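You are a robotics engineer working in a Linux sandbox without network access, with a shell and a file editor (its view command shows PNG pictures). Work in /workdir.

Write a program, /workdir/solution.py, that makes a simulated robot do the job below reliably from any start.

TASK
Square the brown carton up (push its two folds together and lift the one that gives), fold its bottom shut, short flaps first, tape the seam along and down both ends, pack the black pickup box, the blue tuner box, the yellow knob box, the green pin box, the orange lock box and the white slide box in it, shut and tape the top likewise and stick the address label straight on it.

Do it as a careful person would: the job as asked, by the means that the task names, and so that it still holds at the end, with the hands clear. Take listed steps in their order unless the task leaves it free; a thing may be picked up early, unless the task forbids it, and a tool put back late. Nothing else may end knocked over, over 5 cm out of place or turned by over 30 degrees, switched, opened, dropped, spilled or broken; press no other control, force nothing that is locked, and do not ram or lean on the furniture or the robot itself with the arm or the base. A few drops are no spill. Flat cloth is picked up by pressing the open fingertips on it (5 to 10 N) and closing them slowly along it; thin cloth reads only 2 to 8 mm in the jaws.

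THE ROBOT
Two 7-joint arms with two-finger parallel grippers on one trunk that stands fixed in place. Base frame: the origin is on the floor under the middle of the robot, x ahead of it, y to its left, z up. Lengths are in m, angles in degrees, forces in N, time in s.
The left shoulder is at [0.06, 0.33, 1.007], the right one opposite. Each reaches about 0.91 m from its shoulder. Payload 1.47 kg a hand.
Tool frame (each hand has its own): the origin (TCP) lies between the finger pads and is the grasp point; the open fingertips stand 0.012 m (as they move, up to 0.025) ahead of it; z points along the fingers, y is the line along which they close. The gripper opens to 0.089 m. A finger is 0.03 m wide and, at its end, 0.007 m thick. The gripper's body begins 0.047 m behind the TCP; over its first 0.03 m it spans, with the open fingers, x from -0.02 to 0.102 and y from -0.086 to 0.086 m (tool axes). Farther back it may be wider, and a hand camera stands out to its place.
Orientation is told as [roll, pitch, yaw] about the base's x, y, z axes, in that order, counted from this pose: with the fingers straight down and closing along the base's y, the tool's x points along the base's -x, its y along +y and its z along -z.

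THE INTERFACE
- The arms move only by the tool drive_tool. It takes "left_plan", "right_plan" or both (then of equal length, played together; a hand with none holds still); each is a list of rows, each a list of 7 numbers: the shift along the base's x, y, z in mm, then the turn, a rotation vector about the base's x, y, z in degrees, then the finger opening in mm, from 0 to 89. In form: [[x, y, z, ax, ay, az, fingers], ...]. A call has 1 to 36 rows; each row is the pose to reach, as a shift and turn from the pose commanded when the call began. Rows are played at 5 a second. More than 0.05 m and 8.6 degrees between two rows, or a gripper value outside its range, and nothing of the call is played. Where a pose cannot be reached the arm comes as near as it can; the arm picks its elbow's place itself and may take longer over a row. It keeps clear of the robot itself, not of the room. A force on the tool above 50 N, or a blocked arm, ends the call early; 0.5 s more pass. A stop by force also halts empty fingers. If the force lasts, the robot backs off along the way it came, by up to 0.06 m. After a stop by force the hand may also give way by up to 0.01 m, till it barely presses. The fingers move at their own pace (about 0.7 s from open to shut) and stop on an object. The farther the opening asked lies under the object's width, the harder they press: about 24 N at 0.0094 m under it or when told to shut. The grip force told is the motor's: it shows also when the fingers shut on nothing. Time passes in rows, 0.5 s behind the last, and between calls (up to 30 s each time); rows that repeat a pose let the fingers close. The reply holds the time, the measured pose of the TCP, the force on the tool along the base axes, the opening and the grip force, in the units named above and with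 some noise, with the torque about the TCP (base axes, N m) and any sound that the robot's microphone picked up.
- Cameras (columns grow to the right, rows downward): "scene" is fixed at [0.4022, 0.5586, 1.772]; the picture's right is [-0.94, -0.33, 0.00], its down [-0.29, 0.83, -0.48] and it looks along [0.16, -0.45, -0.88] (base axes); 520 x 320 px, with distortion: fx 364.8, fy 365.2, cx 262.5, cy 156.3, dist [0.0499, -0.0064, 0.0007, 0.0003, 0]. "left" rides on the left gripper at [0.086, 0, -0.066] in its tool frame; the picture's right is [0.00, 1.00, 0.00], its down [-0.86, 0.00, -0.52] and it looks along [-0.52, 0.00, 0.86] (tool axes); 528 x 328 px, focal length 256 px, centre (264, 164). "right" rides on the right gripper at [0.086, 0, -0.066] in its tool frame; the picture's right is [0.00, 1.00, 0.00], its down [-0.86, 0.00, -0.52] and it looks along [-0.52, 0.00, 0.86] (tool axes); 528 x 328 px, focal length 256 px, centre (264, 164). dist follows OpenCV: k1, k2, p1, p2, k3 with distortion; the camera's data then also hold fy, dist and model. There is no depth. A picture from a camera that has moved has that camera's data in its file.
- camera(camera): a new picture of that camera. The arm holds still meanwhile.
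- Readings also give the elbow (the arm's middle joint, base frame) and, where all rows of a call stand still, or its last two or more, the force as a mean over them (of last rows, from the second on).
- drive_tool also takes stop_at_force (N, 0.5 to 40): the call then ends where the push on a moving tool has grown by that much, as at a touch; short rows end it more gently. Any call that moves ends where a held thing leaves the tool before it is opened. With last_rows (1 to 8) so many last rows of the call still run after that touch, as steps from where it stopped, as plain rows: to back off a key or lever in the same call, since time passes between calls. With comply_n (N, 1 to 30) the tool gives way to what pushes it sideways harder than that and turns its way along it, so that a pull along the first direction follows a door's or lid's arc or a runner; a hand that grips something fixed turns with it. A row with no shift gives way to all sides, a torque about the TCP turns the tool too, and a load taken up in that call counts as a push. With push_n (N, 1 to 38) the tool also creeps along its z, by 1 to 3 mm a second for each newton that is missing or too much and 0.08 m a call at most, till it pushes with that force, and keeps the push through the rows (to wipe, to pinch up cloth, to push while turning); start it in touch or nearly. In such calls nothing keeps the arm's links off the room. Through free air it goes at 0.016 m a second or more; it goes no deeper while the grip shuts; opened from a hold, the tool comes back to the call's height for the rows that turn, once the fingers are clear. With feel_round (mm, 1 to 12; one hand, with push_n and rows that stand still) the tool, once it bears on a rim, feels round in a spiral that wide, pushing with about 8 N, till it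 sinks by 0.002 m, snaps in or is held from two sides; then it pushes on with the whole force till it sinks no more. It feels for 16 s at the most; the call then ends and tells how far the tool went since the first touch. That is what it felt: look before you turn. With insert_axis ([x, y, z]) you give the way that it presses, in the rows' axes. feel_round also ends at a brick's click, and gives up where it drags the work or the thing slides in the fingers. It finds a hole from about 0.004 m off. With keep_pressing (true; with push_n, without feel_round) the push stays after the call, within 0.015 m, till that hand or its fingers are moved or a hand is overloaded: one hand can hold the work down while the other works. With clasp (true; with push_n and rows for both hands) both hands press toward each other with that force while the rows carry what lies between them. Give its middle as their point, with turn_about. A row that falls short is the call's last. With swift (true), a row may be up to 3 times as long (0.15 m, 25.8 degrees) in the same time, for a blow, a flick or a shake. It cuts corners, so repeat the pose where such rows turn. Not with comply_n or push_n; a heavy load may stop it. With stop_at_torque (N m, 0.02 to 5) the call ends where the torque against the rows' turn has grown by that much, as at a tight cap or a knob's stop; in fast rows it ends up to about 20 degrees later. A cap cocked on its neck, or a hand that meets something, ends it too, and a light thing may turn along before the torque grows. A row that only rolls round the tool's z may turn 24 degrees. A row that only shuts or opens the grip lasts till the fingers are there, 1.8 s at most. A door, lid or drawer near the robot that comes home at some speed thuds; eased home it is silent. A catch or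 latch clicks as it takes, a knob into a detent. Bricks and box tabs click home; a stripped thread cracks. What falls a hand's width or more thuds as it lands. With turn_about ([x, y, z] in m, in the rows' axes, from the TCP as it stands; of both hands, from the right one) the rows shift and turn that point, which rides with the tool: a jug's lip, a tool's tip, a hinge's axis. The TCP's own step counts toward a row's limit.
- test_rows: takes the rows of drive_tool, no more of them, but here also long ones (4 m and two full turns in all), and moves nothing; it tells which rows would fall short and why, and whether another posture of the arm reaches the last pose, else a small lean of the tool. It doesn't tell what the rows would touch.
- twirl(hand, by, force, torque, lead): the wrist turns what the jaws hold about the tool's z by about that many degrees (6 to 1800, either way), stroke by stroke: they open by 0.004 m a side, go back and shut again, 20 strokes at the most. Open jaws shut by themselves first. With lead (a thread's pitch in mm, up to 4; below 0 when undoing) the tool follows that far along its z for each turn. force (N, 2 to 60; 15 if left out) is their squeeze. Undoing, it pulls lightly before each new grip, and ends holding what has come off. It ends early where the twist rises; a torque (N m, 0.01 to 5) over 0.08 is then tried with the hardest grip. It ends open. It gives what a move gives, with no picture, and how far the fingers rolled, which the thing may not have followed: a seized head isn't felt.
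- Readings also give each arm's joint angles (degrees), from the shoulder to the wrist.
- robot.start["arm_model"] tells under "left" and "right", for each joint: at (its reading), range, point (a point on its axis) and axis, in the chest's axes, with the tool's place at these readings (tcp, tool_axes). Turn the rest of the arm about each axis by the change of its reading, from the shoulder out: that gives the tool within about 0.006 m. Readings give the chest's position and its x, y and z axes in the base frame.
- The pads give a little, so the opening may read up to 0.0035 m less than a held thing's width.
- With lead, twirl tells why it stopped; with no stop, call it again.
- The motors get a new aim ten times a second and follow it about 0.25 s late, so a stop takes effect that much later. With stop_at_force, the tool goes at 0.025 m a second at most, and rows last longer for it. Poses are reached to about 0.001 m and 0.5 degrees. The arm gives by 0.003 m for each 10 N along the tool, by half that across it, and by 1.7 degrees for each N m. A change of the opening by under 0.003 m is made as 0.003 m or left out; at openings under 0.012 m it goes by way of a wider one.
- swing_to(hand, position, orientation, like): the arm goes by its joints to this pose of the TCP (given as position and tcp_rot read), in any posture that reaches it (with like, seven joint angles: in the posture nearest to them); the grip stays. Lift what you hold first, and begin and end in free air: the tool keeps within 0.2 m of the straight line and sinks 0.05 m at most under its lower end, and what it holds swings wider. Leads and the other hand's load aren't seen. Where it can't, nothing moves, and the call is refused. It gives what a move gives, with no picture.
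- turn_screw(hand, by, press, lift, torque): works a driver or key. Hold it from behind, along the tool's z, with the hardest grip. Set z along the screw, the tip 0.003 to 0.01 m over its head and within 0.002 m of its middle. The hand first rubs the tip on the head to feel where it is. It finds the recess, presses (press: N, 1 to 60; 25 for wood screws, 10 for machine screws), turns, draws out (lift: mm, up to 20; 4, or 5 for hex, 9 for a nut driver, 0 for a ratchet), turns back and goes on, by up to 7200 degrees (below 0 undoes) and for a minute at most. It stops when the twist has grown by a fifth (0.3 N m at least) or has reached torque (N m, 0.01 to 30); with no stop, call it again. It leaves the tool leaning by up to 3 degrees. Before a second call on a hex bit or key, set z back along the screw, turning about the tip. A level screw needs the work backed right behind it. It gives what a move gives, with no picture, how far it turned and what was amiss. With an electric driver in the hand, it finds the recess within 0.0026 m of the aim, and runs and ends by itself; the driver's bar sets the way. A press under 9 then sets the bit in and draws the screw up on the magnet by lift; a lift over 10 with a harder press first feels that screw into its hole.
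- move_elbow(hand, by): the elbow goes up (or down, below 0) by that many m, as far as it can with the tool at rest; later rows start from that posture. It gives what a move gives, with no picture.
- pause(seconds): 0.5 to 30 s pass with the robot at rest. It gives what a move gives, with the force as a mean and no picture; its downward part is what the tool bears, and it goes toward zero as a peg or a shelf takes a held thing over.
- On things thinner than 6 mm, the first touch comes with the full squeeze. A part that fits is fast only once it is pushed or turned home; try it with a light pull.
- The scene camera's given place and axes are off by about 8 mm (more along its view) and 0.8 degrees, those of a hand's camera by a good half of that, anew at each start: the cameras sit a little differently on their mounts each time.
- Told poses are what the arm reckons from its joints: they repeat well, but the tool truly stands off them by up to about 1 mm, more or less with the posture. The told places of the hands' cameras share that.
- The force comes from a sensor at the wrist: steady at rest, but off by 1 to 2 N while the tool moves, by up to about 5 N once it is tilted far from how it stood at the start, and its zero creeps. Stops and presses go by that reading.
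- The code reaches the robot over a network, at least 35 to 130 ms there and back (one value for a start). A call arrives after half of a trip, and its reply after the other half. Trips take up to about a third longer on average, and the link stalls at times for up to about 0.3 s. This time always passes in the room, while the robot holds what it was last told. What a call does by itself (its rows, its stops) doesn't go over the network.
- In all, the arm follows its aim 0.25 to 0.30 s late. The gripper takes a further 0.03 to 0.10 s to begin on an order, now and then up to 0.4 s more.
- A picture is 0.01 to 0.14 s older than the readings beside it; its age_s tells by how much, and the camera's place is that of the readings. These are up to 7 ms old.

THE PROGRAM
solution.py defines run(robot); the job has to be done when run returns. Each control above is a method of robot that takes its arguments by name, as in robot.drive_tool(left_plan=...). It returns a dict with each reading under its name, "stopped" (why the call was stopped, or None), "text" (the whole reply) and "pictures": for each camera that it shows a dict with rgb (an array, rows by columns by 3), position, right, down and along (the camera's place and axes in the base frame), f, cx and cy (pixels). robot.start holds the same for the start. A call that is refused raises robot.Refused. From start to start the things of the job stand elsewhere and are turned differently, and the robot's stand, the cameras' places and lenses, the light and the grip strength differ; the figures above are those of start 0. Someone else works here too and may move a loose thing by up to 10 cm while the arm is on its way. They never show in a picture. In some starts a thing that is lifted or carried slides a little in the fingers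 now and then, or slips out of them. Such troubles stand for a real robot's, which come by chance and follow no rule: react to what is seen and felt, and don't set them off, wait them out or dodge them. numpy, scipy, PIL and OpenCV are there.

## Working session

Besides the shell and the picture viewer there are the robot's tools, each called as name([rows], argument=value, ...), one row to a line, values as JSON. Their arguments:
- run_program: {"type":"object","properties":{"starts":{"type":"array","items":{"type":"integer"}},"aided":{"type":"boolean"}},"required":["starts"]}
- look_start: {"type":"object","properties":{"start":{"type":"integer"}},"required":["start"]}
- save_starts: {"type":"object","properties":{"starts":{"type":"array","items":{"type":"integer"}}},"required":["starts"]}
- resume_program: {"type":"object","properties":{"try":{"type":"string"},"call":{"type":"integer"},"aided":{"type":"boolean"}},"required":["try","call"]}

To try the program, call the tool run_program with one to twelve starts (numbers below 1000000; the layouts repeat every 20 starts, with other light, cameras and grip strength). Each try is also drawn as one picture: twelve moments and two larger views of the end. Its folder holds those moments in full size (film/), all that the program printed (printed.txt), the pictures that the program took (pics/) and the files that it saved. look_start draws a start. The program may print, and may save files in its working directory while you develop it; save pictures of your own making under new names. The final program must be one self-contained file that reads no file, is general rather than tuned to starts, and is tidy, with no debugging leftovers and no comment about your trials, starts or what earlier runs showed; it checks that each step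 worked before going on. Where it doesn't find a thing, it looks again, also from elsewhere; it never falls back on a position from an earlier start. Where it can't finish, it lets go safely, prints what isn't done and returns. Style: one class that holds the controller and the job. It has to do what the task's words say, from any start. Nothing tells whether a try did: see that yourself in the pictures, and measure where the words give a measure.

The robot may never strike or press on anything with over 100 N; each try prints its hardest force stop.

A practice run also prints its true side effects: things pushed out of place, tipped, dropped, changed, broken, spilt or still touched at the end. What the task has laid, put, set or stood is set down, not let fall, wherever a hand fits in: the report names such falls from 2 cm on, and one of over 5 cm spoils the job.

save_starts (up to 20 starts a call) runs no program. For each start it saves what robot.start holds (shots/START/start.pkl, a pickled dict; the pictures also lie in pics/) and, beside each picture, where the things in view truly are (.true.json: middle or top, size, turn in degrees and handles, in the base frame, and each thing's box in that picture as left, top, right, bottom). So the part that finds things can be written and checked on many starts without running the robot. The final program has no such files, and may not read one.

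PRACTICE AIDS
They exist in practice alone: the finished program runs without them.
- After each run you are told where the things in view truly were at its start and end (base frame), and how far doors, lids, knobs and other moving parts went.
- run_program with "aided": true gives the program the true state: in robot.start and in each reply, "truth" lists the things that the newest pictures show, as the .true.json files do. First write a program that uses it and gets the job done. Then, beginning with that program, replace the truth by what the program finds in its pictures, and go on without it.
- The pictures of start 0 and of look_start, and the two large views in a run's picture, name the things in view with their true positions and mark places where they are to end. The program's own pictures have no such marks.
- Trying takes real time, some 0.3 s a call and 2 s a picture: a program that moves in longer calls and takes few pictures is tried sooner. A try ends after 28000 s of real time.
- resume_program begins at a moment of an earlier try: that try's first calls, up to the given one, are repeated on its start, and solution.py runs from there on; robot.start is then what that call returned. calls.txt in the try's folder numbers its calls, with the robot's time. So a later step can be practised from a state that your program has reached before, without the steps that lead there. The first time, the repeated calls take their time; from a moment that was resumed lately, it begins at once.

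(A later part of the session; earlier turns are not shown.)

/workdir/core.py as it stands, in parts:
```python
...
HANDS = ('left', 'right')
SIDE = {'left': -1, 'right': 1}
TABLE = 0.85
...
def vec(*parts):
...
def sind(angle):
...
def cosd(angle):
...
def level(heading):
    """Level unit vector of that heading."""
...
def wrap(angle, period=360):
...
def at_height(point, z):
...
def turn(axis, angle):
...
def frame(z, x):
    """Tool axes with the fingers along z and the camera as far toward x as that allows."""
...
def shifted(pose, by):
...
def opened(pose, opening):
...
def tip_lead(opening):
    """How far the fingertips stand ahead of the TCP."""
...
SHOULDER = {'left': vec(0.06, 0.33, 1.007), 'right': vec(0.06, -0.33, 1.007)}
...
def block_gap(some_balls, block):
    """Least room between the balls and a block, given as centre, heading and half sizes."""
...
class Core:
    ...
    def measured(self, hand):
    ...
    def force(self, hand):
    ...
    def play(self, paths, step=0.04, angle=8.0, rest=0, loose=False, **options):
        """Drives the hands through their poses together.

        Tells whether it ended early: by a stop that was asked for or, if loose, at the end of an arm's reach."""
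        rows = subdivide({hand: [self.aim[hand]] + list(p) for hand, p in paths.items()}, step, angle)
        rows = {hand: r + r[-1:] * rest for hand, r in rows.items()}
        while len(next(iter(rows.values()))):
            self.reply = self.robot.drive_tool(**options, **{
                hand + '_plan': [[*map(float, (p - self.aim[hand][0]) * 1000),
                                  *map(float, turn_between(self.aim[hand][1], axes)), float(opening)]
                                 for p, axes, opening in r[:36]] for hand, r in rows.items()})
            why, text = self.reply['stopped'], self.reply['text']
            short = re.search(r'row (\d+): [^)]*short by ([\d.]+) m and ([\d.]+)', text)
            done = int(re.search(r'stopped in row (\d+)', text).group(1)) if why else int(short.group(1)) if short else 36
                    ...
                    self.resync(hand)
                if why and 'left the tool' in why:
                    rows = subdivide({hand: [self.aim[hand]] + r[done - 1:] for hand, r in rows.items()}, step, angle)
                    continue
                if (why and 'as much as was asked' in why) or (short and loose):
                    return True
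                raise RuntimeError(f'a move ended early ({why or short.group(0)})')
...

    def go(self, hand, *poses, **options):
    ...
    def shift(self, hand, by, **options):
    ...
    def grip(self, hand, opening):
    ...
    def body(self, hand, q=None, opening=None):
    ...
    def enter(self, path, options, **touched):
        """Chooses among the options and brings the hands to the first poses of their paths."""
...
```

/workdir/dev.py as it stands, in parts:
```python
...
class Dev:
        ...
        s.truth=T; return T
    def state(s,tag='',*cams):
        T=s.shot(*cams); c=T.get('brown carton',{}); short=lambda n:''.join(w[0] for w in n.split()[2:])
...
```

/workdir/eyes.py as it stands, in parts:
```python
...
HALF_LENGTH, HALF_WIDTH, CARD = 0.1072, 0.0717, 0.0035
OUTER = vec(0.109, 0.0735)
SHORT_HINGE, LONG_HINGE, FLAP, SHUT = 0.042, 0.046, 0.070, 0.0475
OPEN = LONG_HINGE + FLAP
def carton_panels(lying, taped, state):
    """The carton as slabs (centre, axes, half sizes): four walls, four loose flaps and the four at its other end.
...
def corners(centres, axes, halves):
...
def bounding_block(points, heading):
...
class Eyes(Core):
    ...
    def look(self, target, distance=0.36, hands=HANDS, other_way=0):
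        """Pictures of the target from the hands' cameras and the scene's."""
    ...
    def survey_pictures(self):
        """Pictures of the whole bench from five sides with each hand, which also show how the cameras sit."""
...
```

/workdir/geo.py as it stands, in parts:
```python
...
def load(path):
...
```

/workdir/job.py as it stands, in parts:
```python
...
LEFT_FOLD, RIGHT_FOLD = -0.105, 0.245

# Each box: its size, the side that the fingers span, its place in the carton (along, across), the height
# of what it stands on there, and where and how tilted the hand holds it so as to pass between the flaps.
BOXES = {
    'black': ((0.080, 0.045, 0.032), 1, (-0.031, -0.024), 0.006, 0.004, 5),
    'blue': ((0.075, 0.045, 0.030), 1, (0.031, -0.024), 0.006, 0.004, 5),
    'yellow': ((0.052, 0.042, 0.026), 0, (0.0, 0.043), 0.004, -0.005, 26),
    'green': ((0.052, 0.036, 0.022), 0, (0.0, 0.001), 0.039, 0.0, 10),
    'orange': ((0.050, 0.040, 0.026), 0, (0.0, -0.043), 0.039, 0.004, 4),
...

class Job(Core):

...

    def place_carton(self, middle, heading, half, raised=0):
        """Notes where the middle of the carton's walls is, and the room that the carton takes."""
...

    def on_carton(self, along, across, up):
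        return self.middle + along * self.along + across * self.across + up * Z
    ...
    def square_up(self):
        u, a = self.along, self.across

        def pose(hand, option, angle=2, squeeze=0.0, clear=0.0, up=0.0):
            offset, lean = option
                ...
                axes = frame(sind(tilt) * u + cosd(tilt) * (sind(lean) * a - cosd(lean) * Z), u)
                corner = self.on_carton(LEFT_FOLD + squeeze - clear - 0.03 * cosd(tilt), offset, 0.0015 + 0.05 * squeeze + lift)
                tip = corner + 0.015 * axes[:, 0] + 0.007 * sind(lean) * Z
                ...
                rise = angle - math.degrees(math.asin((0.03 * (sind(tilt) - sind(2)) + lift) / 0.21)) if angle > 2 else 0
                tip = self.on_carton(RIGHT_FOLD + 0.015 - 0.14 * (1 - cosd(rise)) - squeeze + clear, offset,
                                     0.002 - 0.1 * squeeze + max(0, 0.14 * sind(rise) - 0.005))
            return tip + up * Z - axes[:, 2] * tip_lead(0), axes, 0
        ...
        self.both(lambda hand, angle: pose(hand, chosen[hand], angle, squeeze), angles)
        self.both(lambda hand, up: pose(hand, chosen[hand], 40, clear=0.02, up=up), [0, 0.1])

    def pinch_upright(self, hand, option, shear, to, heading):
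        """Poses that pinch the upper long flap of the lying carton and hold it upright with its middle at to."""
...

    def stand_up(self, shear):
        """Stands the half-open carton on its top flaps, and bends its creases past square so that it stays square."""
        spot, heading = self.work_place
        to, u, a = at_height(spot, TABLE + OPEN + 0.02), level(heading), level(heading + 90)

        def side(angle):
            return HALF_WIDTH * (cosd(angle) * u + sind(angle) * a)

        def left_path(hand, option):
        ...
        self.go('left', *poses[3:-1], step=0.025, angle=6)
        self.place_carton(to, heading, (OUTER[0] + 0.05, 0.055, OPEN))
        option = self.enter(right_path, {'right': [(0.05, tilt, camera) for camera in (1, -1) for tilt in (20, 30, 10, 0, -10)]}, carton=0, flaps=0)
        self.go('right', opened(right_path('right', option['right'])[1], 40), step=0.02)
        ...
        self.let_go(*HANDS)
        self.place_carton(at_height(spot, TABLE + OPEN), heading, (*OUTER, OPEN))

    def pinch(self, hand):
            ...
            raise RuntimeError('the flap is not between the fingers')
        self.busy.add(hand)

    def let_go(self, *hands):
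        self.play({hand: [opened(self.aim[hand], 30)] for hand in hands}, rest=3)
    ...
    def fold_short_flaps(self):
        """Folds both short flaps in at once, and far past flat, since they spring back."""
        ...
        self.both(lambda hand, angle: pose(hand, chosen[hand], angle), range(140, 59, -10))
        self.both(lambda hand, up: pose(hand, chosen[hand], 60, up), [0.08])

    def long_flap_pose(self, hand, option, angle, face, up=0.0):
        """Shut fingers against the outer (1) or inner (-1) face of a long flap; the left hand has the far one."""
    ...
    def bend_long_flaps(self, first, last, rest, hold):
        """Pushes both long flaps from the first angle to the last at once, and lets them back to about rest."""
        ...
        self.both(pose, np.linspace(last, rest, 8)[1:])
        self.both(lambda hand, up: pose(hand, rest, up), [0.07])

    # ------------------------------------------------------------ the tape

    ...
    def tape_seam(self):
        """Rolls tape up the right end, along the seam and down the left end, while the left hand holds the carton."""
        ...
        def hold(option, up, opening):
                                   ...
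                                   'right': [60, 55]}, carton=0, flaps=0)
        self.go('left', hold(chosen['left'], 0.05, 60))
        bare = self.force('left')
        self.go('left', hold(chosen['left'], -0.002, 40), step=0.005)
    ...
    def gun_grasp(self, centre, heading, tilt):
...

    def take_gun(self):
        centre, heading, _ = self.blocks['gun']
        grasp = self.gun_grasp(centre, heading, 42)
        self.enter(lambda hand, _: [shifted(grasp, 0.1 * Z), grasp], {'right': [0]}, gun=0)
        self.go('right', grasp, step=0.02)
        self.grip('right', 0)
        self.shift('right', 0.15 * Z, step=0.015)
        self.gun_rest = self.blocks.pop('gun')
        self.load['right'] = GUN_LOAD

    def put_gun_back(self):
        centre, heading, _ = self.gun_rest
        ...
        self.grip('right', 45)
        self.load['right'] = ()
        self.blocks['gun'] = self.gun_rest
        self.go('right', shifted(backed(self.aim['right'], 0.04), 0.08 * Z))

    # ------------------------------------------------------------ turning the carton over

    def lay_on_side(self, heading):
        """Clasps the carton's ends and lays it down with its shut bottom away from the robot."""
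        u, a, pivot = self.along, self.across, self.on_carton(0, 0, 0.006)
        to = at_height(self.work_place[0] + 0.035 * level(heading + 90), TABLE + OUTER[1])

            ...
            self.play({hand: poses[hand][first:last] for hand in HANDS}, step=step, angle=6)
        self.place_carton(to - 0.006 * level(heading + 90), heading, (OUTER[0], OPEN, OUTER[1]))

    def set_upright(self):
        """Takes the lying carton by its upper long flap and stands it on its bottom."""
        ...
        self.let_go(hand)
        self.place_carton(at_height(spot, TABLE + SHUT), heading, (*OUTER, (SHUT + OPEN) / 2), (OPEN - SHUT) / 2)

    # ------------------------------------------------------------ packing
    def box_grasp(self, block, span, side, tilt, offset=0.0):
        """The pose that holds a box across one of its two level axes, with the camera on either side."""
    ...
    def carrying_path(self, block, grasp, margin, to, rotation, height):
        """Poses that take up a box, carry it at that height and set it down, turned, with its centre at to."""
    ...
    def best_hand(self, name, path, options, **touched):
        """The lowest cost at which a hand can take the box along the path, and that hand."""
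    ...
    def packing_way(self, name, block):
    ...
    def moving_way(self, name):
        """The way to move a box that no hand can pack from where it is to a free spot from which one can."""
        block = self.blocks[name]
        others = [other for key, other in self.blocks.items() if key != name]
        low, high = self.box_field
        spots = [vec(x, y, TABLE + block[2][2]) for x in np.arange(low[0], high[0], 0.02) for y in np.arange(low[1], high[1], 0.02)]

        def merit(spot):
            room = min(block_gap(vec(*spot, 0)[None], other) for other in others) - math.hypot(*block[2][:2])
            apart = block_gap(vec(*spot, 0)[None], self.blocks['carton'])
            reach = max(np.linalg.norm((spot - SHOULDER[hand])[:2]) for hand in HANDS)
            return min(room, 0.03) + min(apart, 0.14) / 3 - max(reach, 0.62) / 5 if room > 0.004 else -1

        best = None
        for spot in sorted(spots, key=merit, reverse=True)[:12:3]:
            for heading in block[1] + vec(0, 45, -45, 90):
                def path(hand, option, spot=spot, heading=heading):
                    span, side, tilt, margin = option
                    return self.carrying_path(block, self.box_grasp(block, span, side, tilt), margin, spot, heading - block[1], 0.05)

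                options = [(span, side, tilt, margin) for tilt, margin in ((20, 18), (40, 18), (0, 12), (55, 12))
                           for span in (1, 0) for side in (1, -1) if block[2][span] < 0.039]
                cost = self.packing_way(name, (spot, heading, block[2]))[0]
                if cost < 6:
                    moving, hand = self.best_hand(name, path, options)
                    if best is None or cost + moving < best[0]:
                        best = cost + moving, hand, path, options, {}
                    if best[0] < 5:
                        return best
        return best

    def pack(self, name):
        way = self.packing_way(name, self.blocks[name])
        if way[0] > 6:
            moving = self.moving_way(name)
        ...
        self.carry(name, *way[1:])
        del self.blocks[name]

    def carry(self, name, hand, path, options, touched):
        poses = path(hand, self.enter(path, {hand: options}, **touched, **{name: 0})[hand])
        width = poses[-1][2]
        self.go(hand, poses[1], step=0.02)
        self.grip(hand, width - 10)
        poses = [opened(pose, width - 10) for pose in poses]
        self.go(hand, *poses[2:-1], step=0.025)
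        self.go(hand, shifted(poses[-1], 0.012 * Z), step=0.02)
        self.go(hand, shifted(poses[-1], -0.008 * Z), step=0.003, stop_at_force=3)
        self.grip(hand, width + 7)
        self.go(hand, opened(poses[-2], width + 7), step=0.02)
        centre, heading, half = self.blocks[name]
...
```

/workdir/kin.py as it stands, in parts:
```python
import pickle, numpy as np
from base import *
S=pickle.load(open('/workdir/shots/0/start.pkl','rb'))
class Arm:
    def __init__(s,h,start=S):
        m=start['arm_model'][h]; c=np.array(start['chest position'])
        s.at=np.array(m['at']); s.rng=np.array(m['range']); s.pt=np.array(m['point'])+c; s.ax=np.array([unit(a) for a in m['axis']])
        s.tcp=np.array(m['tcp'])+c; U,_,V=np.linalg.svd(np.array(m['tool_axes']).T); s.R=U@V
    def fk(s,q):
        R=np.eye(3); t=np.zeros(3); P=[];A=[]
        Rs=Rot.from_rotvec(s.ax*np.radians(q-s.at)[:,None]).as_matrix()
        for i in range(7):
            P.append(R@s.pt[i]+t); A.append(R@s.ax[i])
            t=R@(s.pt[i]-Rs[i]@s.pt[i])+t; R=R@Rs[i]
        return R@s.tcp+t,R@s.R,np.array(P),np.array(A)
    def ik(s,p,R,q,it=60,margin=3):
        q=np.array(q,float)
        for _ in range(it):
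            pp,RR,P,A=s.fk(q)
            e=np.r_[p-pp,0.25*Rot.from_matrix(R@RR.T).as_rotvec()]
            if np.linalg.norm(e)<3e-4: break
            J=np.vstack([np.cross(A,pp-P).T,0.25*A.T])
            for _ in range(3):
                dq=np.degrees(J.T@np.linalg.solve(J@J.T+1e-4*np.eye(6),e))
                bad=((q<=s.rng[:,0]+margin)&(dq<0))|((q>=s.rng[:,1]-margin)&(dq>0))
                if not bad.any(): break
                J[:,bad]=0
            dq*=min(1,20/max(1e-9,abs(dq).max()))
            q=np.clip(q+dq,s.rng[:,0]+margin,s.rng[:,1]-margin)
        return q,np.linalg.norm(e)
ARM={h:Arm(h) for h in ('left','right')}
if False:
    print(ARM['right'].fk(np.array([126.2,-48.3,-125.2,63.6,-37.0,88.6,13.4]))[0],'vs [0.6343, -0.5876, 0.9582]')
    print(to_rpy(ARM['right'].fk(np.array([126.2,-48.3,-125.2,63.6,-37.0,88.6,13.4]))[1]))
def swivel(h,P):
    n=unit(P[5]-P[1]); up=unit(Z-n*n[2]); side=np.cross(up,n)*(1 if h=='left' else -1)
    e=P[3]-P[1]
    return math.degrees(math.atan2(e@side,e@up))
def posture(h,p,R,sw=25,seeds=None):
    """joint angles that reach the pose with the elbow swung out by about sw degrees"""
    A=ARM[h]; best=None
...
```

```bash
cd /workdir && python3 - <<'EOF'
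s=open('job.py').read()
s=s.replace(s[:s.index("# Each box")],"from eyes import *\n\nFOLD = HALF_LENGTH + HALF_WIDTH - CARD\n\n")
s=s.replace("class Job(Core):","class Job(Eyes):")
old=s[s.index("    def place_carton"):s.index("    def on_carton")]
new='''    def run(self):
        self.survey()
        self.square_up()
        self.stand_up()
        self.shut()
        self.lay_on_side()
        self.set_upright()
        self.bend_long_flaps(10, -85, -30, 8)
        for name in BOXES:
            self.pack(name)
        self.shut()

    def survey(self):
        self.blocks['bench'] = vec(0.9, 0, TABLE), 0, vec(0.65, 1.0, 0.25)
        pictures = self.survey_pictures()
        del self.blocks['bench']
        label = self.find_label(pictures)
        self.blocks['feeder'] = at_height(label + 0.053 * X, TABLE + 0.041), 0, vec(0.06, 0.06, 0.041)
        self.blocks['leaflet'] = at_height(label + vec(0.16, 0.24, 0), TABLE + 0.1), 0, vec(0.06, 0.13, 0.125)
        self.blocks['clutter'] = at_height(label + 0.35 * X, TABLE + 0.05), 0, vec(0.3, 0.7, 0.05)
        self.blocks['gun'] = self.find_gun(pictures)
        for name in BOXES:
            self.blocks[name] = self.find_box(name, pictures)
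        self.lying, self.taped = True, False
        self.set_carton(self.find_flat_carton(pictures))
        footprints = [corners(centre[None], turn(Z, heading)[None], half[None])
                      for centre, heading, half in (self.blocks[name] for name in (*BOXES, 'carton'))]
        self.bare_table = cv2.convexHull(np.float32(footprints).reshape(-1, 3)[:, :2].copy())
        spot = at_height(label + vec(np.interp(label[0], [0.62, 0.82], [-0.17, -0.225]), -0.135, 0), 0)
        self.work_place = spot, np.interp(label[0], [0.62, 0.8], [-72, -57])

    def set_carton(self, state):
        """Notes how the carton stands, and the room that it takes."""
        self.state, self.heading = vec(*state), state[2]
        self.along, self.across = level(self.heading), level(self.heading + 90)
        panels = carton_panels(self.lying, self.taped, self.state)
        self.middle, points = panels[0][:4].mean(0), corners(*panels)
        self.blocks['carton'] = bounding_block(points[[0, 1, 2, 3, 8, 9, 10, 11]], self.heading)
        self.blocks['flaps'] = bounding_block(points[4:8], self.heading)

    def see_carton(self, place=None, heading=None, shear=None, short=None, long=None):
        """Looks for the carton, expecting it as last seen but for what is given."""
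        state = self.state.copy()
        for index, value in ((slice(0, 2), None if place is None else place[:2]), (2, heading), (3, shear),
                             (slice(4, 6), short), (slice(6, 8), long)):
            if value is not None:
                state[index] = value
        self.set_carton(state)
        self.set_carton(self.find_carton(self.look(self.middle + 0.03 * Z * (not self.lying))))

    def shut(self):
        self.fold_short_flaps()
        self.bend_long_flaps(min(self.state[6:]) - 15, 96, 40, 3)
        self.take_gun()
        self.tape_seam()
        self.set_carton([*self.state[:4], 90, 90, 90, 90])
        self.put_gun_back()
        self.see_carton()

'''
s=s.replace(old,new)
s=s.replace("""        u, a = self.along, self.across

        def pose(hand, option, angle=2""","""        self.see_carton()
        u, a, low = self.along, self.across, TABLE + CARD / 2 - self.middle[2]

        def pose(hand, option, angle=2""")
s=s.replace("self.on_carton(LEFT_FOLD + squeeze - clear - 0.03 * cosd(tilt), offset, 0.0015 +","self.on_carton(squeeze - FOLD - clear - 0.03 * cosd(tilt), offset, low + 0.0015 +")
s=s.replace("self.on_carton(RIGHT_FOLD + 0.015","self.on_carton(FOLD + 0.015").replace("                                     0.002 - 0.1 * squeeze","                                     low + 0.002 - 0.1 * squeeze")
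s=s.replace("""40, clear=0.02, up=up), [0, 0.1])
""","""40, clear=0.02, up=up), [0, 0.1])
        self.see_carton(self.on_carton(-HALF_WIDTH * (1 - cosd(45)), 0, 0), shear=45)
""")
s=s.replace("def stand_up(self, shear):","def stand_up(self):").replace("""        spot, heading = self.work_place
        to, u, a =""","""        (spot, heading), shear = self.work_place, self.state[3]
        to, u, a =""")
s=s.replace("""        self.place_carton(to, heading, (OUTER[0] + 0.05, 0.055, OPEN))
""","""        self.lying = False
        self.set_carton([*to[:2], heading, shear, 0, 0, 0, 0])
""")
s=s.replace("""        self.place_carton(at_height(spot, TABLE + OPEN), heading, (*OUTER, OPEN))
""","""        self.see_carton(shear=88)
""")
s=s.replace("""60, up), [0.08])
""","""60, up), [0.08])
        self.see_carton(short=85)
""")
s=s.replace("""rest, up), [0.07])
""","""rest, up), [0.07])
        self.see_carton(long=0.55 * last)
""")
s=s.replace("def lay_on_side(self, heading):","def lay_on_side(self):").replace("""        u, a, pivot = self.along, self.across, self.on_carton(0, 0, 0.006)
""","""        u, a, pivot, heading = self.along, self.across, self.on_carton(0, 0, 0.006), -90
""")
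s=s.replace("""        self.place_carton(to - 0.006 * level(heading + 90), heading, (OUTER[0], OPEN, OUTER[1]))
""","""        self.lying = self.taped = True
        self.see_carton(to - 0.006 * level(heading + 90), heading, 90, 0, 0)
""")
s=s.replace("""        spot, heading = self.work_place
        to = at_height(spot, TABLE + SHUT + 0.05)
""","""        spot, heading = self.work_place
        for _ in range(11):
            if np.linalg.norm((spot - 0.005 * Y - SHOULDER['left'])[:2]) < 0.795:
                spot = spot - 0.005 * Y
        to = at_height(spot, TABLE + SHUT + 0.05)
""")
s=s.replace("""        self.place_carton(at_height(spot, TABLE + SHUT), heading, (*OUTER, (SHUT + OPEN) / 2), (OPEN - SHUT) / 2)
""","""        self.lying = False
        self.see_carton(spot, heading)
""")
# gun
s=s.replace("""    def take_gun(self):
        centre, heading, _ = self.blocks['gun']
        grasp = self.gun_grasp(centre, heading, 42)
        self.enter(lambda hand, _: [shifted(grasp, 0.1 * Z), grasp], {'right': [0]}, gun=0)
        self.go('right', grasp, step=0.02)
        self.grip('right', 0)
        self.shift('right', 0.15 * Z, step=0.015)
""","""    def take_gun(self):
        self.blocks['gun'] = self.find_gun(self.look(self.blocks['gun'][0], hands=['right']))
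        grasp = self.gun_grasp(*self.blocks['gun'][:2], 42)
        self.enter(lambda hand, _: [shifted(grasp, 0.1 * Z), grasp], {'right': [0]}, gun=0)
        self.blocks['gun'] = self.find_gun(self.pictures('right', 'scene'))
        self.go('right', self.gun_grasp(*self.blocks['gun'][:2], 42), step=0.02)
        self.grip('right', 0)
        self.busy.add('right')
        self.shift('right', 0.15 * Z, step=0.015)
        self.check_gun()
""")
s=s.replace("""        self.load['right'] = ()
        self.blocks['gun'] = self.gun_rest
""","""        self.load['right'] = ()
        self.busy.discard('right')
        self.blocks['gun'] = self.gun_rest
""")
s=s.replace("""        self.go('left', hold(chosen['left'], 0.05, 60))
""","""        self.check_gun()
        self.go('left', hold(chosen['left'], 0.05, 60))
""")
# relay
old=s[s.index("        block = self.blocks[name]\n        others"):s.index("    def pack(self")]
new='''        block = self.blocks[name]
        others = [other for key, other in self.blocks.items() if key != name]
        footprint = np.array([(x, y, 0) for x in np.linspace(-1, 1, 5) for y in (-1, 0, 1)]) * block[2]
        low, high = self.bare_table[:, 0].min(0), self.bare_table[:, 0].max(0)
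        places = [(vec(x, y, block[0][2]), block[1] + rotation, block[2])
                  for x in np.arange(low[0], high[0], 0.025) for y in np.arange(low[1], high[1], 0.025)
                  if cv2.pointPolygonTest(self.bare_table, (x, y), True) > 0.025 for rotation in (0, 45, -45, 90)]

        def merit(place):
            points = np.pad(place[0] + footprint @ turn(Z, place[1]).T, ((0, 0), (0, 1)))
            room = min(block_gap(points, other) for other in others)
            reach = max(np.linalg.norm((place[0] - SHOULDER[hand])[:2]) for hand in HANDS)
            return min(room, 0.04) + min(block_gap(points, self.blocks['carton']), 0.11) / 3 - max(reach, 0.62) / 5 - (room < 0.006)

        best = None
        for place in sorted(places, key=merit, reverse=True)[:90:3]:
            def path(hand, option, place=place):
                span, side, tilt, margin = option
                return self.carrying_path(block, self.box_grasp(block, span, side, tilt), margin, place[0], place[1] - block[1], 0.05)

            options = [(span, side, tilt, margin) for tilt, margin in ((20, 18), (40, 18), (0, 12), (55, 12))
                       for span in (1, 0) for side in (1, -1) if block[2][span] < 0.039]
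            cost = self.packing_way(name, place)[0] if merit(place) > -0.5 else 99
            if cost < 6:
                moving, hand = self.best_hand(name, path, options)
                if best is None or cost + moving < best[0]:
                    best = cost + moving, hand, path, options, {}
                if best[0] < 5:
                    break
        return best

'''
s=s.replace(old,new)
s=s.replace("""    def pack(self, name):
        way =""","""    def pack(self, name):
        self.blocks[name] = self.find_box(name, self.look(self.blocks[name][0]))
        way =""")
s=s.replace("""        del self.blocks[name]
""","""        self.find_box(name, self.pictures(way[1]))
        del self.blocks[name]
""")
s=s.replace("""        width = poses[-1][2]
""","""        self.find_box(name, self.pictures(hand, 'scene'))
        width = poses[-1][2]
""")
s=s.replace("""        poses = [opened(pose, width - 10) for pose in poses]
""","""        self.busy.add(hand)
        poses = [opened(pose, width - 10) for pose in poses]
""").replace("""        self.grip(hand, width + 7)
""","""        self.busy.discard(hand)
        self.grip(hand, width + 7)
""")
open('job.py','w').write(s)

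s=open('core.py').read()
s=s.replace("""                if why and 'left the tool' in why:
""","""                if why and 'left the tool' in why:
                    print('   stop:', why, self.busy, [self.width(hand) for hand in HANDS])
                    if any(self.width(hand) < self.aim[hand][2] + 1 for hand in self.busy):
                        raise RuntimeError('a thing slipped out of the fingers')
""")
open('core.py','w').write(s)

s=open('dev.py').read()
s+='''
import pickle
from scipy.optimize import least_squares
from eyes import *
BOXNAMES={'black':'black pickup box','blue':'blue tuner box','yellow':'yellow knob box','green':'green pin box','orange':'orange lock box','white':'white slide box'}
class Aided:
    """Truth in place of vision; dumps pictures with truth."""
    dump=0; known={}
    def pictures(s,*cams):
        arms=np.vstack([s.body(h)[0] for h in HANDS]); out=[]
        for c in cams:
            r=s.robot.camera(camera=c); out.append(dict(r['pictures'][c],camera=c,arms=arms,truth={t['name']:t for t in r.get('truth',[])}))
        return out
    def truth_of(s,P):
        T={}
        for p in P: T.update(p['truth'])
        s.known={**s.known,**T}; return T
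    def keep(s,kind,P,**info):
        if getattr(s,'lastP',None) is not P:
            s.dump+=1; s.lastP=P; s.infos=[]
        s.infos.append(dict(kind=kind,**info))
        pickle.dump(dict(clock=s.reply['clock'],infos=s.infos,pictures=[{**{k:v for k,v in p.items() if k!='rgb'},'png':cv2.imencode('.png',p['rgb'])[1]} for p in P]),open(f'look{s.dump:03}.pkl','wb'))
    def find_label(s,P):
        s.truth_of(P); s.L=vec(*s.known['address label']['centre']); s.keep('label',P,true=s.L); return s.L
    def find_gun(s,P):
        s.truth_of(P); t=s.known['red tape gun']; b=vec(*t['centre']),t['yaw'],vec(.155,.06,.029)
        s.moved('gun',b); s.keep('gun',P,true=b,guess=s.blocks.get('gun')); return b
    def moved(s,n,b):
        o=s.blocks.get(n)
        if o is not None and (np.linalg.norm(o[0]-b[0])>.004 or abs(wrap(o[1]-b[1],180))>4): print(f"   {n} is off by {(1000*(b[0]-o[0])).round()} mm, {wrap(b[1]-o[1],180):.0f} deg at t={s.reply['clock']}")
    def find_box(s,n,P):
        s.truth_of(P); t=s.known[BOXNAMES[n]]; b=vec(*t['centre']),t['yaw'],vec(*t['size'])/2
        if t['tilt']>3: print('   tilted',n,t['tilt'])
        s.moved(n,b); s.keep('box',P,name=n,true=b,guess=s.blocks.get(n)); return b
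    def check_gun(s):
        P=s.pictures('right'); t=s.truth_of(P).get('red tape gun'); p,R,_=s.measured('right')
        print('   gun in hand: width',s.width('right'),t and (1000*R.T@(vec(*t['centre'])-p)).round()); s.keep('held gun',P,true=t,pose=s.measured('right'))
    def find_flat_carton(s,P):
        t=s.truth_of(P)['brown carton']; s.state=vec(*(vec(*t['centre'])+.07*level(t['yaw']))[:2],t['yaw'],2,0,0,0,0); return s.find_carton(P,'flat carton')
    def find_carton(s,P,kind='carton'):
        T=s.truth_of(P); swap=s.taped; end='top' if s.taped else 'bottom'; other='bottom' if s.taped else 'top'
        W=['left','right','back','front'] if swap else ['left','right','front','back']
        names=[f'brown carton {w} wall'.replace(' front wall','') for w in W]+[f'brown carton {w} {e} flap' for e in (end,other) for w in W]
        seen=[k for k,n in enumerate(names) if n in T]; st=s.state.copy()
        for k in range(4):
            if names[4+k] in T: st[4+k]=T[names[4+k]]['now']
        for w,f in (('left',1),('right',1),('back',-1)):
            if f'brown carton {w} wall' in T:
                a=T[f'brown carton {w} wall']['now']; a=a if f>0 else 180-a; st[3]=180-a if swap else a
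        def res(v): return (carton_panels(s.lying,s.taped,[*v,*st[3:]])[0][seen]-[T[names[k]]['centre'] for k in seen]).ravel()
        r=least_squares(res,st[:3],x_scale=[.01,.01,1]); st[:3]=r.x
        print(f"  carton t={s.reply['clock']:.0f} {st[:2].round(3)} {st[2:].round(1)} off {(1000*(st-s.state)[:2]).round()} {(st-s.state)[2]:.1f} resid {1000*abs(r.fun).max():.1f}")
        s.keep(kind,P,true=st,guess=s.state.copy(),lying=s.lying,taped=s.taped); return st
'''
s=s.replace("    def state(s,tag='',*cams):","    def tell(s,tag='',*cams):")
open('dev.py','w').write(s)
EOF
cat > solution.py <<'EOF'
import sys; sys.path.insert(0,'/workdir')
from job import *
from dev import Dev,Aided
class J(Aided,Dev,Job): quiet=True
def run(robot):
    J(robot).run()
EOF
python3 -c "import solution"
```

```text
(no output)
```

run_program(starts=[0], aided=true)

```text
start 0: the program crashed; ended at 102 s after 84 calls; force stops 1, the hardest at 56 N; side effects: sh carton right is still touched; sh carton left is still touched; picture: runs/062_start0/film.png
truly, at the start (base frame, m): brown carton middle [0.517, -0.08, 0.852], turned -62.0 degrees; black pickup box middle [0.469, 0.255, 0.866], turned -174.0 degrees; brown carton inside top [0.482, -0.099, 0.923], turned -62.0 degrees; blue tuner box middle [0.467, 0.383, 0.865], turned -179.0 degrees; yellow knob box middle [0.62, 0.334, 0.863], turned 26.0 degrees; green pin box middle [0.602, 0.229, 0.861], turned -17.0 degrees; orange lock box middle [0.621, 0.158, 0.863], turned -105.0 degrees; white slide box middle [0.532, 0.122, 0.865], turned 39.0 degrees; address label middle [0.72, 0.039, 0.932], turned -90.0 degrees; brown carton left bottom flap middle [0.432, -0.086, 0.858], turned to 0.0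 degrees (shut 90.0, open 0.0); brown carton front bottom flap middle [0.445, -0.119, 0.852], turned to 0.0 degrees (shut 90.0, open 0.0); brown carton left wall middle [0.5, -0.049, 0.858], turned to 2.0 degrees (shut 90.0, open 0.0); brown carton back bottom flap middle [0.511, -0.242, 0.861], turned to 0.0 degrees (shut 90.0, open 0.0); brown carton left top flap middle [0.568, -0.013, 0.858], turned to 0.0 degrees (shut 90.0, open 0.0); brown carton back wall middle [0.583, -0.204, 0.861], turned to 178.0 degrees (shut 90.0, open 0.0); brown carton front top flap middle [0.588, -0.042, 0.852], turned to 0.0 degrees (shut 90.0, open 0.0)
truly, at the end (base frame, m): brown carton middle [0.502, -0.049, 0.905], turned -64.0 degrees; black pickup box middle [0.469, 0.255, 0.866], turned -174.0 degrees; brown carton inside top [0.455, -0.044, 0.972], turned -64.0 degrees; blue tuner box middle [0.467, 0.383, 0.865], turned -179.0 degrees; yellow knob box middle [0.62, 0.334, 0.863], turned 26.0 degrees; green pin box middle [0.602, 0.229, 0.861], turned -17.0 degrees; orange lock box middle [0.621, 0.158, 0.863], turned -105.0 degrees; white slide box middle [0.532, 0.122, 0.865], turned 39.0 degrees; address label middle [0.72, 0.039, 0.932], turned -90.0 degrees; brown carton left wall middle [0.487, -0.017, 0.899], turned to 2.0 degrees (shut 90.0, open 0.0); brown carton left top flap middle [0.556, 0.018, 0.9], turned to 0.0 degrees (shut 90.0, open 0.0); brown carton left bottom flap middle [0.417, -0.052, 0.898], turned to 0.0 degrees (shut 90.0, open 0.0); brown carton back wall middle [0.559, -0.163, 0.964], turned to 178.0 degrees (shut 90.0, open 0.0); brown carton back bottom flap middle [0.486, -0.199, 0.962], turned to 0.0 degrees (shut 90.0, open 0.0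); brown carton back top flap middle [0.632, -0.126, 0.965], turned to 0.0 degrees (shut 90.0, open 0.0); brown carton front top flap middle [0.575, -0.012, 0.906], turned to 0.0 degrees (shut 90.0, open 0.0)
truly, parts that move: brown carton left bottom flap turns from 90 (shut) to 0 (open) degrees: 0 at the start, 0 to 0 on the way, 0 at the end; brown carton front bottom flap turns from 90 (shut) to 0 (open) degrees: 0 at the start, 0 to 0 on the way, 0 at the end; brown carton left wall turns from 90 (shut) to 0 (open) degrees: 2 at the start, 2 to 2 on the way, 2 at the end; brown carton back bottom flap turns from 90 (shut) to 0 (open) degrees: 0 at the start, 0 to 0 on the way, 0 at the end; brown carton left top flap turns from 90 (shut) to 0 (open) degrees: 0 at the start, 0 to 0 on the way, 0 at the end; brown carton back wall turns from 90 (shut) to 0 (open) degrees: 178 at the start, 178 to 178 on the way, 178 at the end; brown carton front top flap turns from 90 (shut) to 0 (open) degrees: 0 at the start, 0 to 0 on the way, 0 at the end; brown carton back top flap turns from 90 (shut) to 0 (open) degrees: 0 at the start, 0 to 0 on the way, 0 at the end
   posture asked [ 28.  -1.  24.  70. -27. 118. -16.] got [ 42.  -1.  12.  70. -27. 118. -15.]
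   posture asked [ 64.  37.  40.   4. -91. 142.  85.] got [ 42.  20.  39.  37. -59. 134. 102.]
   posture asked [ 42.  -5.  30.  67. -49. 103.  45.] got [ 34.  -6.  37.  68. -47. 102.  45.]
  carton t=72 [ 0.55  -0.142] [-61.8   2.    0.    0.    0.    0. ] off [-0. -0.] 0.2 resid 0.9
  carton t=80 [ 0.55  -0.142] [-61.8   2.    0.    0.    0.    0. ] off [0. 0.] 0.0 resid 0.9
   posture asked [ 76.   2. -56. 130.  69.  52. -95.] got [ 64.   2. -44. 130.  68.  51. -94.]
Traceback (most recent call last):
  File "solution.py", line 6, in run
    J(robot).run()
    ~~~~~~~~~~~~^^
  File "/workdir/job.py", line 30, in run
    self.square_up()
    ~~~~~~~~~~~~~~^^
  File "/workdir/job.py", line 132, in square_up
    self.both(lambda hand, angle: pose(hand, chosen[hand], angle, squeeze), angles)
    ~~~~~~~~~^^^^^^^^^^^^^^^^^^^^^^^^^^^^^^^^^^^^^^^^^^^^^^^^^^^^^^^^^^^^^^^^^^^^^^
  File "/workdir/job.py", line 92, in both
    return self.play({hand: [pose(hand, value) for value in values] for hand in HANDS}, **options)
           ~~~~~~~~~^^^^^^^^^^^^^^^^^^^^^^^^^^^^^^^^^^^^^^^^^^^^^^^^^^^^^^^^^^^^^^^^^^^^^^^^^^^^^^
  File "/workdir/core.py", line 322, in play
    raise RuntimeError(f'a move ended early ({why or short.group(0)})')
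RuntimeError: a move ended early (stopped in row 22 (right hand): the force on the tool passed its limit at 56 N (the readings are from after the stop); the commanded pose is now the measured one)
```

```bash
cd /workdir && cat exp_square.py; grep -n "def square" -A32 steps.py base.py | head -60; tail -12 runs/062_start0/calls.txt | tr '\n' ';'; ls runs/062_start0/film
```

```text
import sys; sys.path.insert(0,'/workdir')
from base import *
def run(robot):
    b=Base(robot)
    T={t['name']:t for t in robot.start['truth']}
    c=np.array(T['brown carton']['centre']); c[2]=0.85; u=turn(Z,T['brown carton']['yaw'])@X; a=np.cross(Z,u)
    RL=lambda a: frame(sind(a)*u-cosd(a)*Z,u); RR=frame(-Z,-u)
    g=0
    L=lambda s,z,a: (c+s*u+z*Z-RL(a)@vec(-0.015,0,tip(g))-u*0.03*cosd(a),RL(a),g)
    Rr=lambda s,z: (c+s*u+z*Z-RR@vec(0.015,0,tip(g)),RR,g)
    b.both(L(-0.115,0.06,2),Rr(0.25,0.06))
    b.both(L(-0.115,0.01,2),Rr(0.255,0.004),step=0.02)
    b.both(L(-0.106,0.0015,2),Rr(0.244,0.002),step=0.003)
    def st(tag,cams=('scene',)):
        b.brief(tag); return b.state(tag,cams)
    d=0
    for k in range(5):
        f=np.dot(b.force('right'),u)
        if f>32: break
        d+=(34-f)*0.00055
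        b.both(L(-0.105+d,0.0015+0.05*d,2),Rr(0.245-d,0.002-0.1*d),step=0.004)
    b.brief('pressed %.4f'%d)
    def rows(th):
        p=d*np.interp(th,[12,35],[1,0]); tl=np.interp(th,[35,85],[2,52])
        lift=0.03*(sind(tl)-sind(2)); 
        al=math.degrees(math.asin(lift/0.21))
        s=0.105+0.14*cosd(th-al); z=0.14*sind(th-al)
        return L(-0.105+p,0.0015+0.05*p,tl),Rr(s-p,0.002-0.1*p+max(0,z-0.005))
    def arc(A):
        r=[rows(t) for t in A]
        b.play({'left':[x[0] for x in r],'right':[x[1] for x in r]}); return st('arc %d'%A[-1])
    arc([4,6,8,10,12,15,18,21,25,30,35])
    arc(np.arange(40,86,5))
    arc(np.arange(90,106,5))
    arc(np.arange(100,39,-5))
    b.both((b.p['left']-u*0.02,),(b.p['right']+u*0.02,))
    b.both((b.p['left']+Z*0.12-a*0.03,),(b.p['right']+Z*0.05-a*0.1,))
    T=st('clear',('scene','left','right'))
steps.py:3:def square(b,c,u):
steps.py-4-    a=np.cross(Z,u)
steps.py-5-    RL=lambda t: frame(sind(t)*u-cosd(t)*Z,u); RR=frame(-Z,-u)
steps.py-6-    L=lambda s,z,t: (c+s*u+z*Z-RL(t)@vec(-0.015,0,tip(0))-u*0.03*cosd(t),RL(t),0)
steps.py-7-    Rr=lambda s,z: (c+s*u+z*Z-RR@vec(0.015,0,tip(0)),RR,0)
steps.py-8-    b.both(L(-0.115,0.06,2),Rr(0.25,0.06))
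steps.py-9-    b.both(L(-0.115,0.01,2),Rr(0.255,0.004),step=0.02)
steps.py-10-    b.both(L(-0.106,0.0015,2),Rr(0.244,0.002),step=0.003)
steps.py-11-    d=0
steps.py-12-    for k in range(5):
steps.py-13-        f=np.dot(b.force('right'),u)
steps.py-14-        if f>32: break
steps.py-15-        d+=(34-f)*0.00055
steps.py-16-        b.both(L(-0.105+d,0.0015+0.05*d,2),Rr(0.245-d,0.002-0.1*d),step=0.004)
steps.py-17-    def rows(th):
steps.py-18-        p=d*np.interp(th,[12,35],[1,0]); tl=np.interp(th,[35,85],[2,52])
steps.py-19-        lift=0.03*(sind(tl)-sind(2))
steps.py-20-        al=math.degrees(math.asin(lift/0.21))
steps.py-21-        s=0.105+0.14*cosd(th-al); z=0.14*sind(th-al)
steps.py-22-        return L(-0.105+p,0.0015+0.05*p,tl),Rr(s-p,0.002-0.1*p+max(0,z-0.005))
steps.py-23-    r=[rows(t) for t in [4,6,8,10,12,15,18,21,25,30,35,*np.arange(40,106,5),*np.arange(100,39,-5)]]
steps.py-24-    b.play({'left':[x[0] for x in r],'right':[x[1] for x in r]})
steps.py-25-    b.both((b.p['left']-u*0.02,),(b.p['right']+u*0.02,))
steps.py-26-    b.both((b.p['left']+Z*0.12-a*0.03,),(b.p['right']+Z*0.15,))
steps.py-27-def az(d): return turn(Z,d)@X
steps.py-28-from kin import posture,swivel,ARM
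steps.py-29-def settle(b,h,p,R,g=None,sw=25):
steps.py-30-    q,c=posture(h,p,R,sw)
steps.py-31-    if c>=100: print('   !! no posture',h,p)
steps.py-32-    b.swing(h,p,R,like=q)
steps.py-33-    got=np.array(b.last[h+'_joint angles'])
steps.py-34-    if abs(got-q).max()>6: print('   posture asked',np.round(q),'got',np.round(got))
steps.py-35-    if g is not None and abs(g-b.g[h])>1: b.go(h,g=g,hold=2)
73 84.1 s swing_to;74 85.3 s swing_to;75 86.6 s swing_to;76 88.0 s swing_to;77 89.3 s swing_to;78 90.6 s swing_to;79 92.0 s drive_tool;80 93.4 s drive_tool;81 94.8 s drive_tool;82 96.4 s drive_tool;83 97.5 s drive_tool;84 102.3 s drive_tool;00_0s.png
01_11s.png
02_23s.png
03_28s.png
04_40s.png
05_51s.png
06_63s.png
07_72s.png
08_80s.png
09_85s.png
10_96s.png
11_102s.png
```

View /workdir/runs/062_start0/film.png

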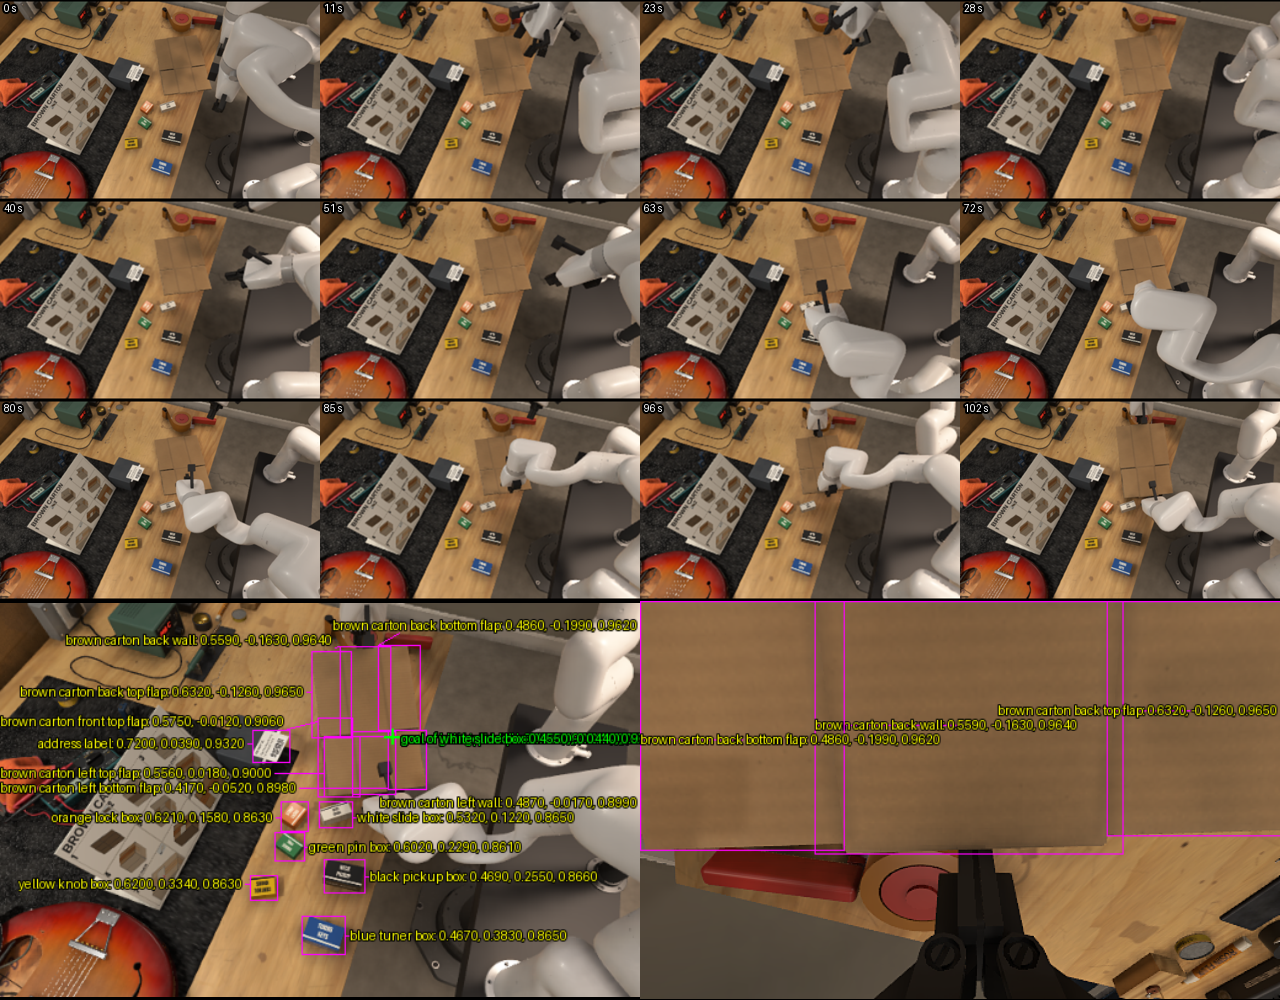

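```bash
cd /workdir
cat > solution.py <<'EOF'
import sys; sys.path.insert(0,'/workdir')
from job import *
from dev import Dev,Aided
class J(Aided,Dev,Job): quiet=True
def run(robot):
    s=J(robot); s.lying,s.taped=True,False; s.set_carton([.55,-.142,-61.8,2,0,0,0,0]); u=s.along
    cam={h:np.sign(s.aim[h][1][:,0]@u) for h in HANDS}
    def pose(h,height,tilt,inset):
        i=-SIDE[h]*u; R=frame(sind(tilt)*i-cosd(tilt)*Z,cam[h]*u); lead=R[:,0]*np.sign(R[:,0]@i)
        return at_height(s.middle+(inset-FOLD)*i,TABLE+height)-.015*lead-R[:,2]*tip_lead(0),R,0
    def got(h):
        p,R,_=s.measured(h); i=-SIDE[h]*u; lead=R[:,0]*np.sign(R[:,0]@i); c=p+.015*lead+R[:,2]*tip_lead(0)
        return c[2]-TABLE,math.degrees(math.asin(R[:,2]@i)),(c-s.middle)@i+FOLD
    def angle():
        T={t['name']:t for t in s.robot.camera(camera='left')['truth']}; return T['brown carton left wall']['now'],T['brown carton left wall']['centre'][2]
    for h in HANDS:
        s.go(h,pose(h,.008,0,-.012),step=.02,rest=1); b=s.force(h); s.go(h,pose(h,.003,0,-.012))
        for z in (.001,0,-.001,-.002):
            s.go(h,pose(h,z,0,-.012),rest=2); print(h,z,(s.force(h)-b)[2].round(1),round(1000*got(h)[0],1),end=' | ')
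        s.go(h,pose(h,.003,0,-.012)); print()
    for v in (((.001,0),(.002,0)),((.001,5),(.002,-5)),((.001,10),(.007,10)),((.0025,5),(.0075,5)),((.001,3),(.004,3))):
        v=dict(zip(HANDS,v)); cmd={h:vec(*v[h],-.003) for h in HANDS}
        s.play({h:[pose(h,*cmd[h])] for h in HANDS},step=.005,rest=2); b=s.force('right'); out=[]
        for k in range(7):
            for h in HANDS: g=got(h); cmd[h]+=[v[h][0]-g[0],v[h][1]-g[1],.004 if k<6 else 0]
            s.play({h:[pose(h,*cmd[h])] for h in HANDS},rest=2); F=(s.force('right')-b)@u
            if k>1: a=angle(); out.append(f'{F:.0f}N:{a[0]}')
            if k>1 and a[0]>2.9 or F>33: break
        else: pass
        G=[np.round(np.multiply(got(h),[1000,1,1000]),1) for h in HANDS]; C=[np.round(cmd[h]*[1000,1,1000],1) for h in HANDS]
        if a[0]<=2.9:
            for up in (.004,.004):
                cmd['right'][0]+=up; s.go('right',pose('right',*cmd['right']),rest=2); a=angle(); out.append(f'lift:{a}')
                if a[0]>2.9: break
        print(list(v.values()),*out,'got',*G,'cmd',*C)
        s.play({h:[pose(h,v[h][0]+.001,v[h][1],-.006)] for h in HANDS},step=.004,rest=2); print('   after',angle())
EOF
```

```text
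(no output)
```

resume_program(try="runs/062_start0", call=79, aided=true)

```text
start 0: the program crashed; ended at 142 s after 54 calls; force stops 1, the hardest at 54 N; side effects: sh carton right is still touched; sh carton left is still touched; picture: runs/063_start0/film.png
truly, at the start (base frame, m): brown carton middle [0.517, -0.08, 0.852], turned -62.0 degrees; black pickup box middle [0.469, 0.255, 0.866], turned -174.0 degrees; brown carton inside top [0.482, -0.099, 0.923], turned -62.0 degrees; blue tuner box middle [0.467, 0.383, 0.865], turned -179.0 degrees; yellow knob box middle [0.62, 0.334, 0.863], turned 26.0 degrees; green pin box middle [0.602, 0.229, 0.861], turned -17.0 degrees; orange lock box middle [0.621, 0.158, 0.863], turned -105.0 degrees; white slide box middle [0.532, 0.122, 0.865], turned 39.0 degrees; address label middle [0.72, 0.039, 0.932], turned -90.0 degrees; brown carton left bottom flap middle [0.432, -0.086, 0.858], turned to 0.0 degrees (shut 90.0, open 0.0); brown carton front bottom flap middle [0.445, -0.119, 0.852], turned to 0.0 degrees (shut 90.0, open 0.0); brown carton left wall middle [0.5, -0.049, 0.858], turned to 2.0 degrees (shut 90.0, open 0.0); brown carton back bottom flap middle [0.511, -0.242, 0.861], turned to 0.0 degrees (shut 90.0, open 0.0); brown carton left top flap middle [0.568, -0.013, 0.858], turned to 0.0 degrees (shut 90.0, open 0.0); brown carton back wall middle [0.583, -0.204, 0.861], turned to 178.0 degrees (shut 90.0, open 0.0); brown carton front top flap middle [0.588, -0.042, 0.852], turned to 0.0 degrees (shut 90.0, open 0.0)
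truly, at the end (base frame, m): brown carton middle [0.517, -0.081, 0.852], turned -62.0 degrees; black pickup box middle [0.469, 0.255, 0.866], turned -174.0 degrees; blue tuner box middle [0.467, 0.383, 0.865], turned -179.0 degrees; yellow knob box middle [0.62, 0.334, 0.863], turned 26.0 degrees; green pin box middle [0.602, 0.229, 0.861], turned -17.0 degrees; orange lock box middle [0.621, 0.158, 0.863], turned -105.0 degrees; white slide box middle [0.532, 0.122, 0.865], turned 39.0 degrees; address label middle [0.72, 0.039, 0.932], turned -90.0 degrees; brown carton left wall middle [0.501, -0.049, 0.858], turned to 2.0 degrees (shut 90.0, open 0.0); red tape gun middle [0.598, -0.415, 0.879], turned 12.0 degrees; brown carton left top flap middle [0.57, -0.014, 0.858], turned to 0.0 degrees (shut 90.0, open 0.0); brown carton left bottom flap middle [0.433, -0.085, 0.858], turned to 0.0 degrees (shut 90.0, open 0.0); brown carton back wall middle [0.582, -0.205, 0.861], turned to 178.0 degrees (shut 90.0, open 0.0); brown carton front top flap middle [0.59, -0.043, 0.852], turned to 0.0 degrees (shut 90.0, open 0.0); brown carton back top flap middle [0.654, -0.167, 0.861], turned to 0.0 degrees (shut 90.0, open 0.0); brown carton back bottom flap middle [0.51, -0.242, 0.86], turned to 0.0 degrees (shut 90.0, open 0.0)
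truly, parts that move: brown carton left bottom flap turns from 90 (shut) to 0 (open) degrees: 0 at the start, 0 to 0 on the way, 0 at the end; brown carton front bottom flap turns from 90 (shut) to 0 (open) degrees: 0 at the start, 0 to 0 on the way, 0 at the end; brown carton left wall turns from 90 (shut) to 0 (open) degrees: 2 at the start, 2 to 3.6 on the way, 2 at the end; brown carton back bottom flap turns from 90 (shut) to 0 (open) degrees: 0 at the start, 0 to 0 on the way, 0 at the end; brown carton left top flap turns from 90 (shut) to 0 (open) degrees: 0 at the start, 0 to 0 on the way, 0 at the end; brown carton back wall turns from 90 (shut) to 0 (open) degrees: 178 at the start, 176.4 to 178 on the way, 178 at the end; brown carton front top flap turns from 90 (shut) to 0 (open) degrees: 0 at the start, 0 to 0 on the way, 0 at the end; brown carton back top flap turns from 90 (shut) to 0 (open) degrees: 0 at the start, 0 to 0 on the way, 0 at the end
left 0.001 0.1 1.1 | left 0 0.0 0.2 | left -0.001 0.6 -0.7 | left -0.002 2.6 -0.7 | 
right 0.001 0.4 1.3 | right 0 0.5 0.3 | right -0.001 2.7 0.3 | right -0.002 4.3 0.2 | 
[(0.001, 0), (0.002, 0)] 13N:2.0 18N:2.0 24N:2.0 29N:2.2 29N:2.1 lift:(3.4, 0.86) got [ 0.3 -0.2  5. ] [ 2.5  0.  -4. ] cmd [ 5.   2.2 21. ] [-0.8  2.3 21. ]
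   after (2.0, 0.858)
[(0.001, 5), (0.002, -5)] 12N:2.0 18N:2.3 23N:2.4 28N:2.0 29N:2.0 lift:(3.6, 0.86) got [1.8 5.  3.5] [ 1.8 -4.9 -2.4] cmd [-4.3  7.9 21. ] [-1. -3. 21.]
   after (2.0, 0.858)
Traceback (most recent call last):
  File "solution.py", line 26, in run
    s.play({h:[pose(h,*cmd[h])] for h in HANDS},rest=2); F=(s.force('right')-b)@u
    ~~~~~~^^^^^^^^^^^^^^^^^^^^^^^^^^^^^^^^^^^^^^^^^^^^^
  File "/workdir/core.py", line 322, in play
    raise RuntimeError(f'a move ended early ({why or short.group(0)})')
RuntimeError: a move ended early (stopped in row 3 (left hand): the force on the tool passed its limit at 54 N (the readings are from after the stop); the commanded pose is now the measured one)
```

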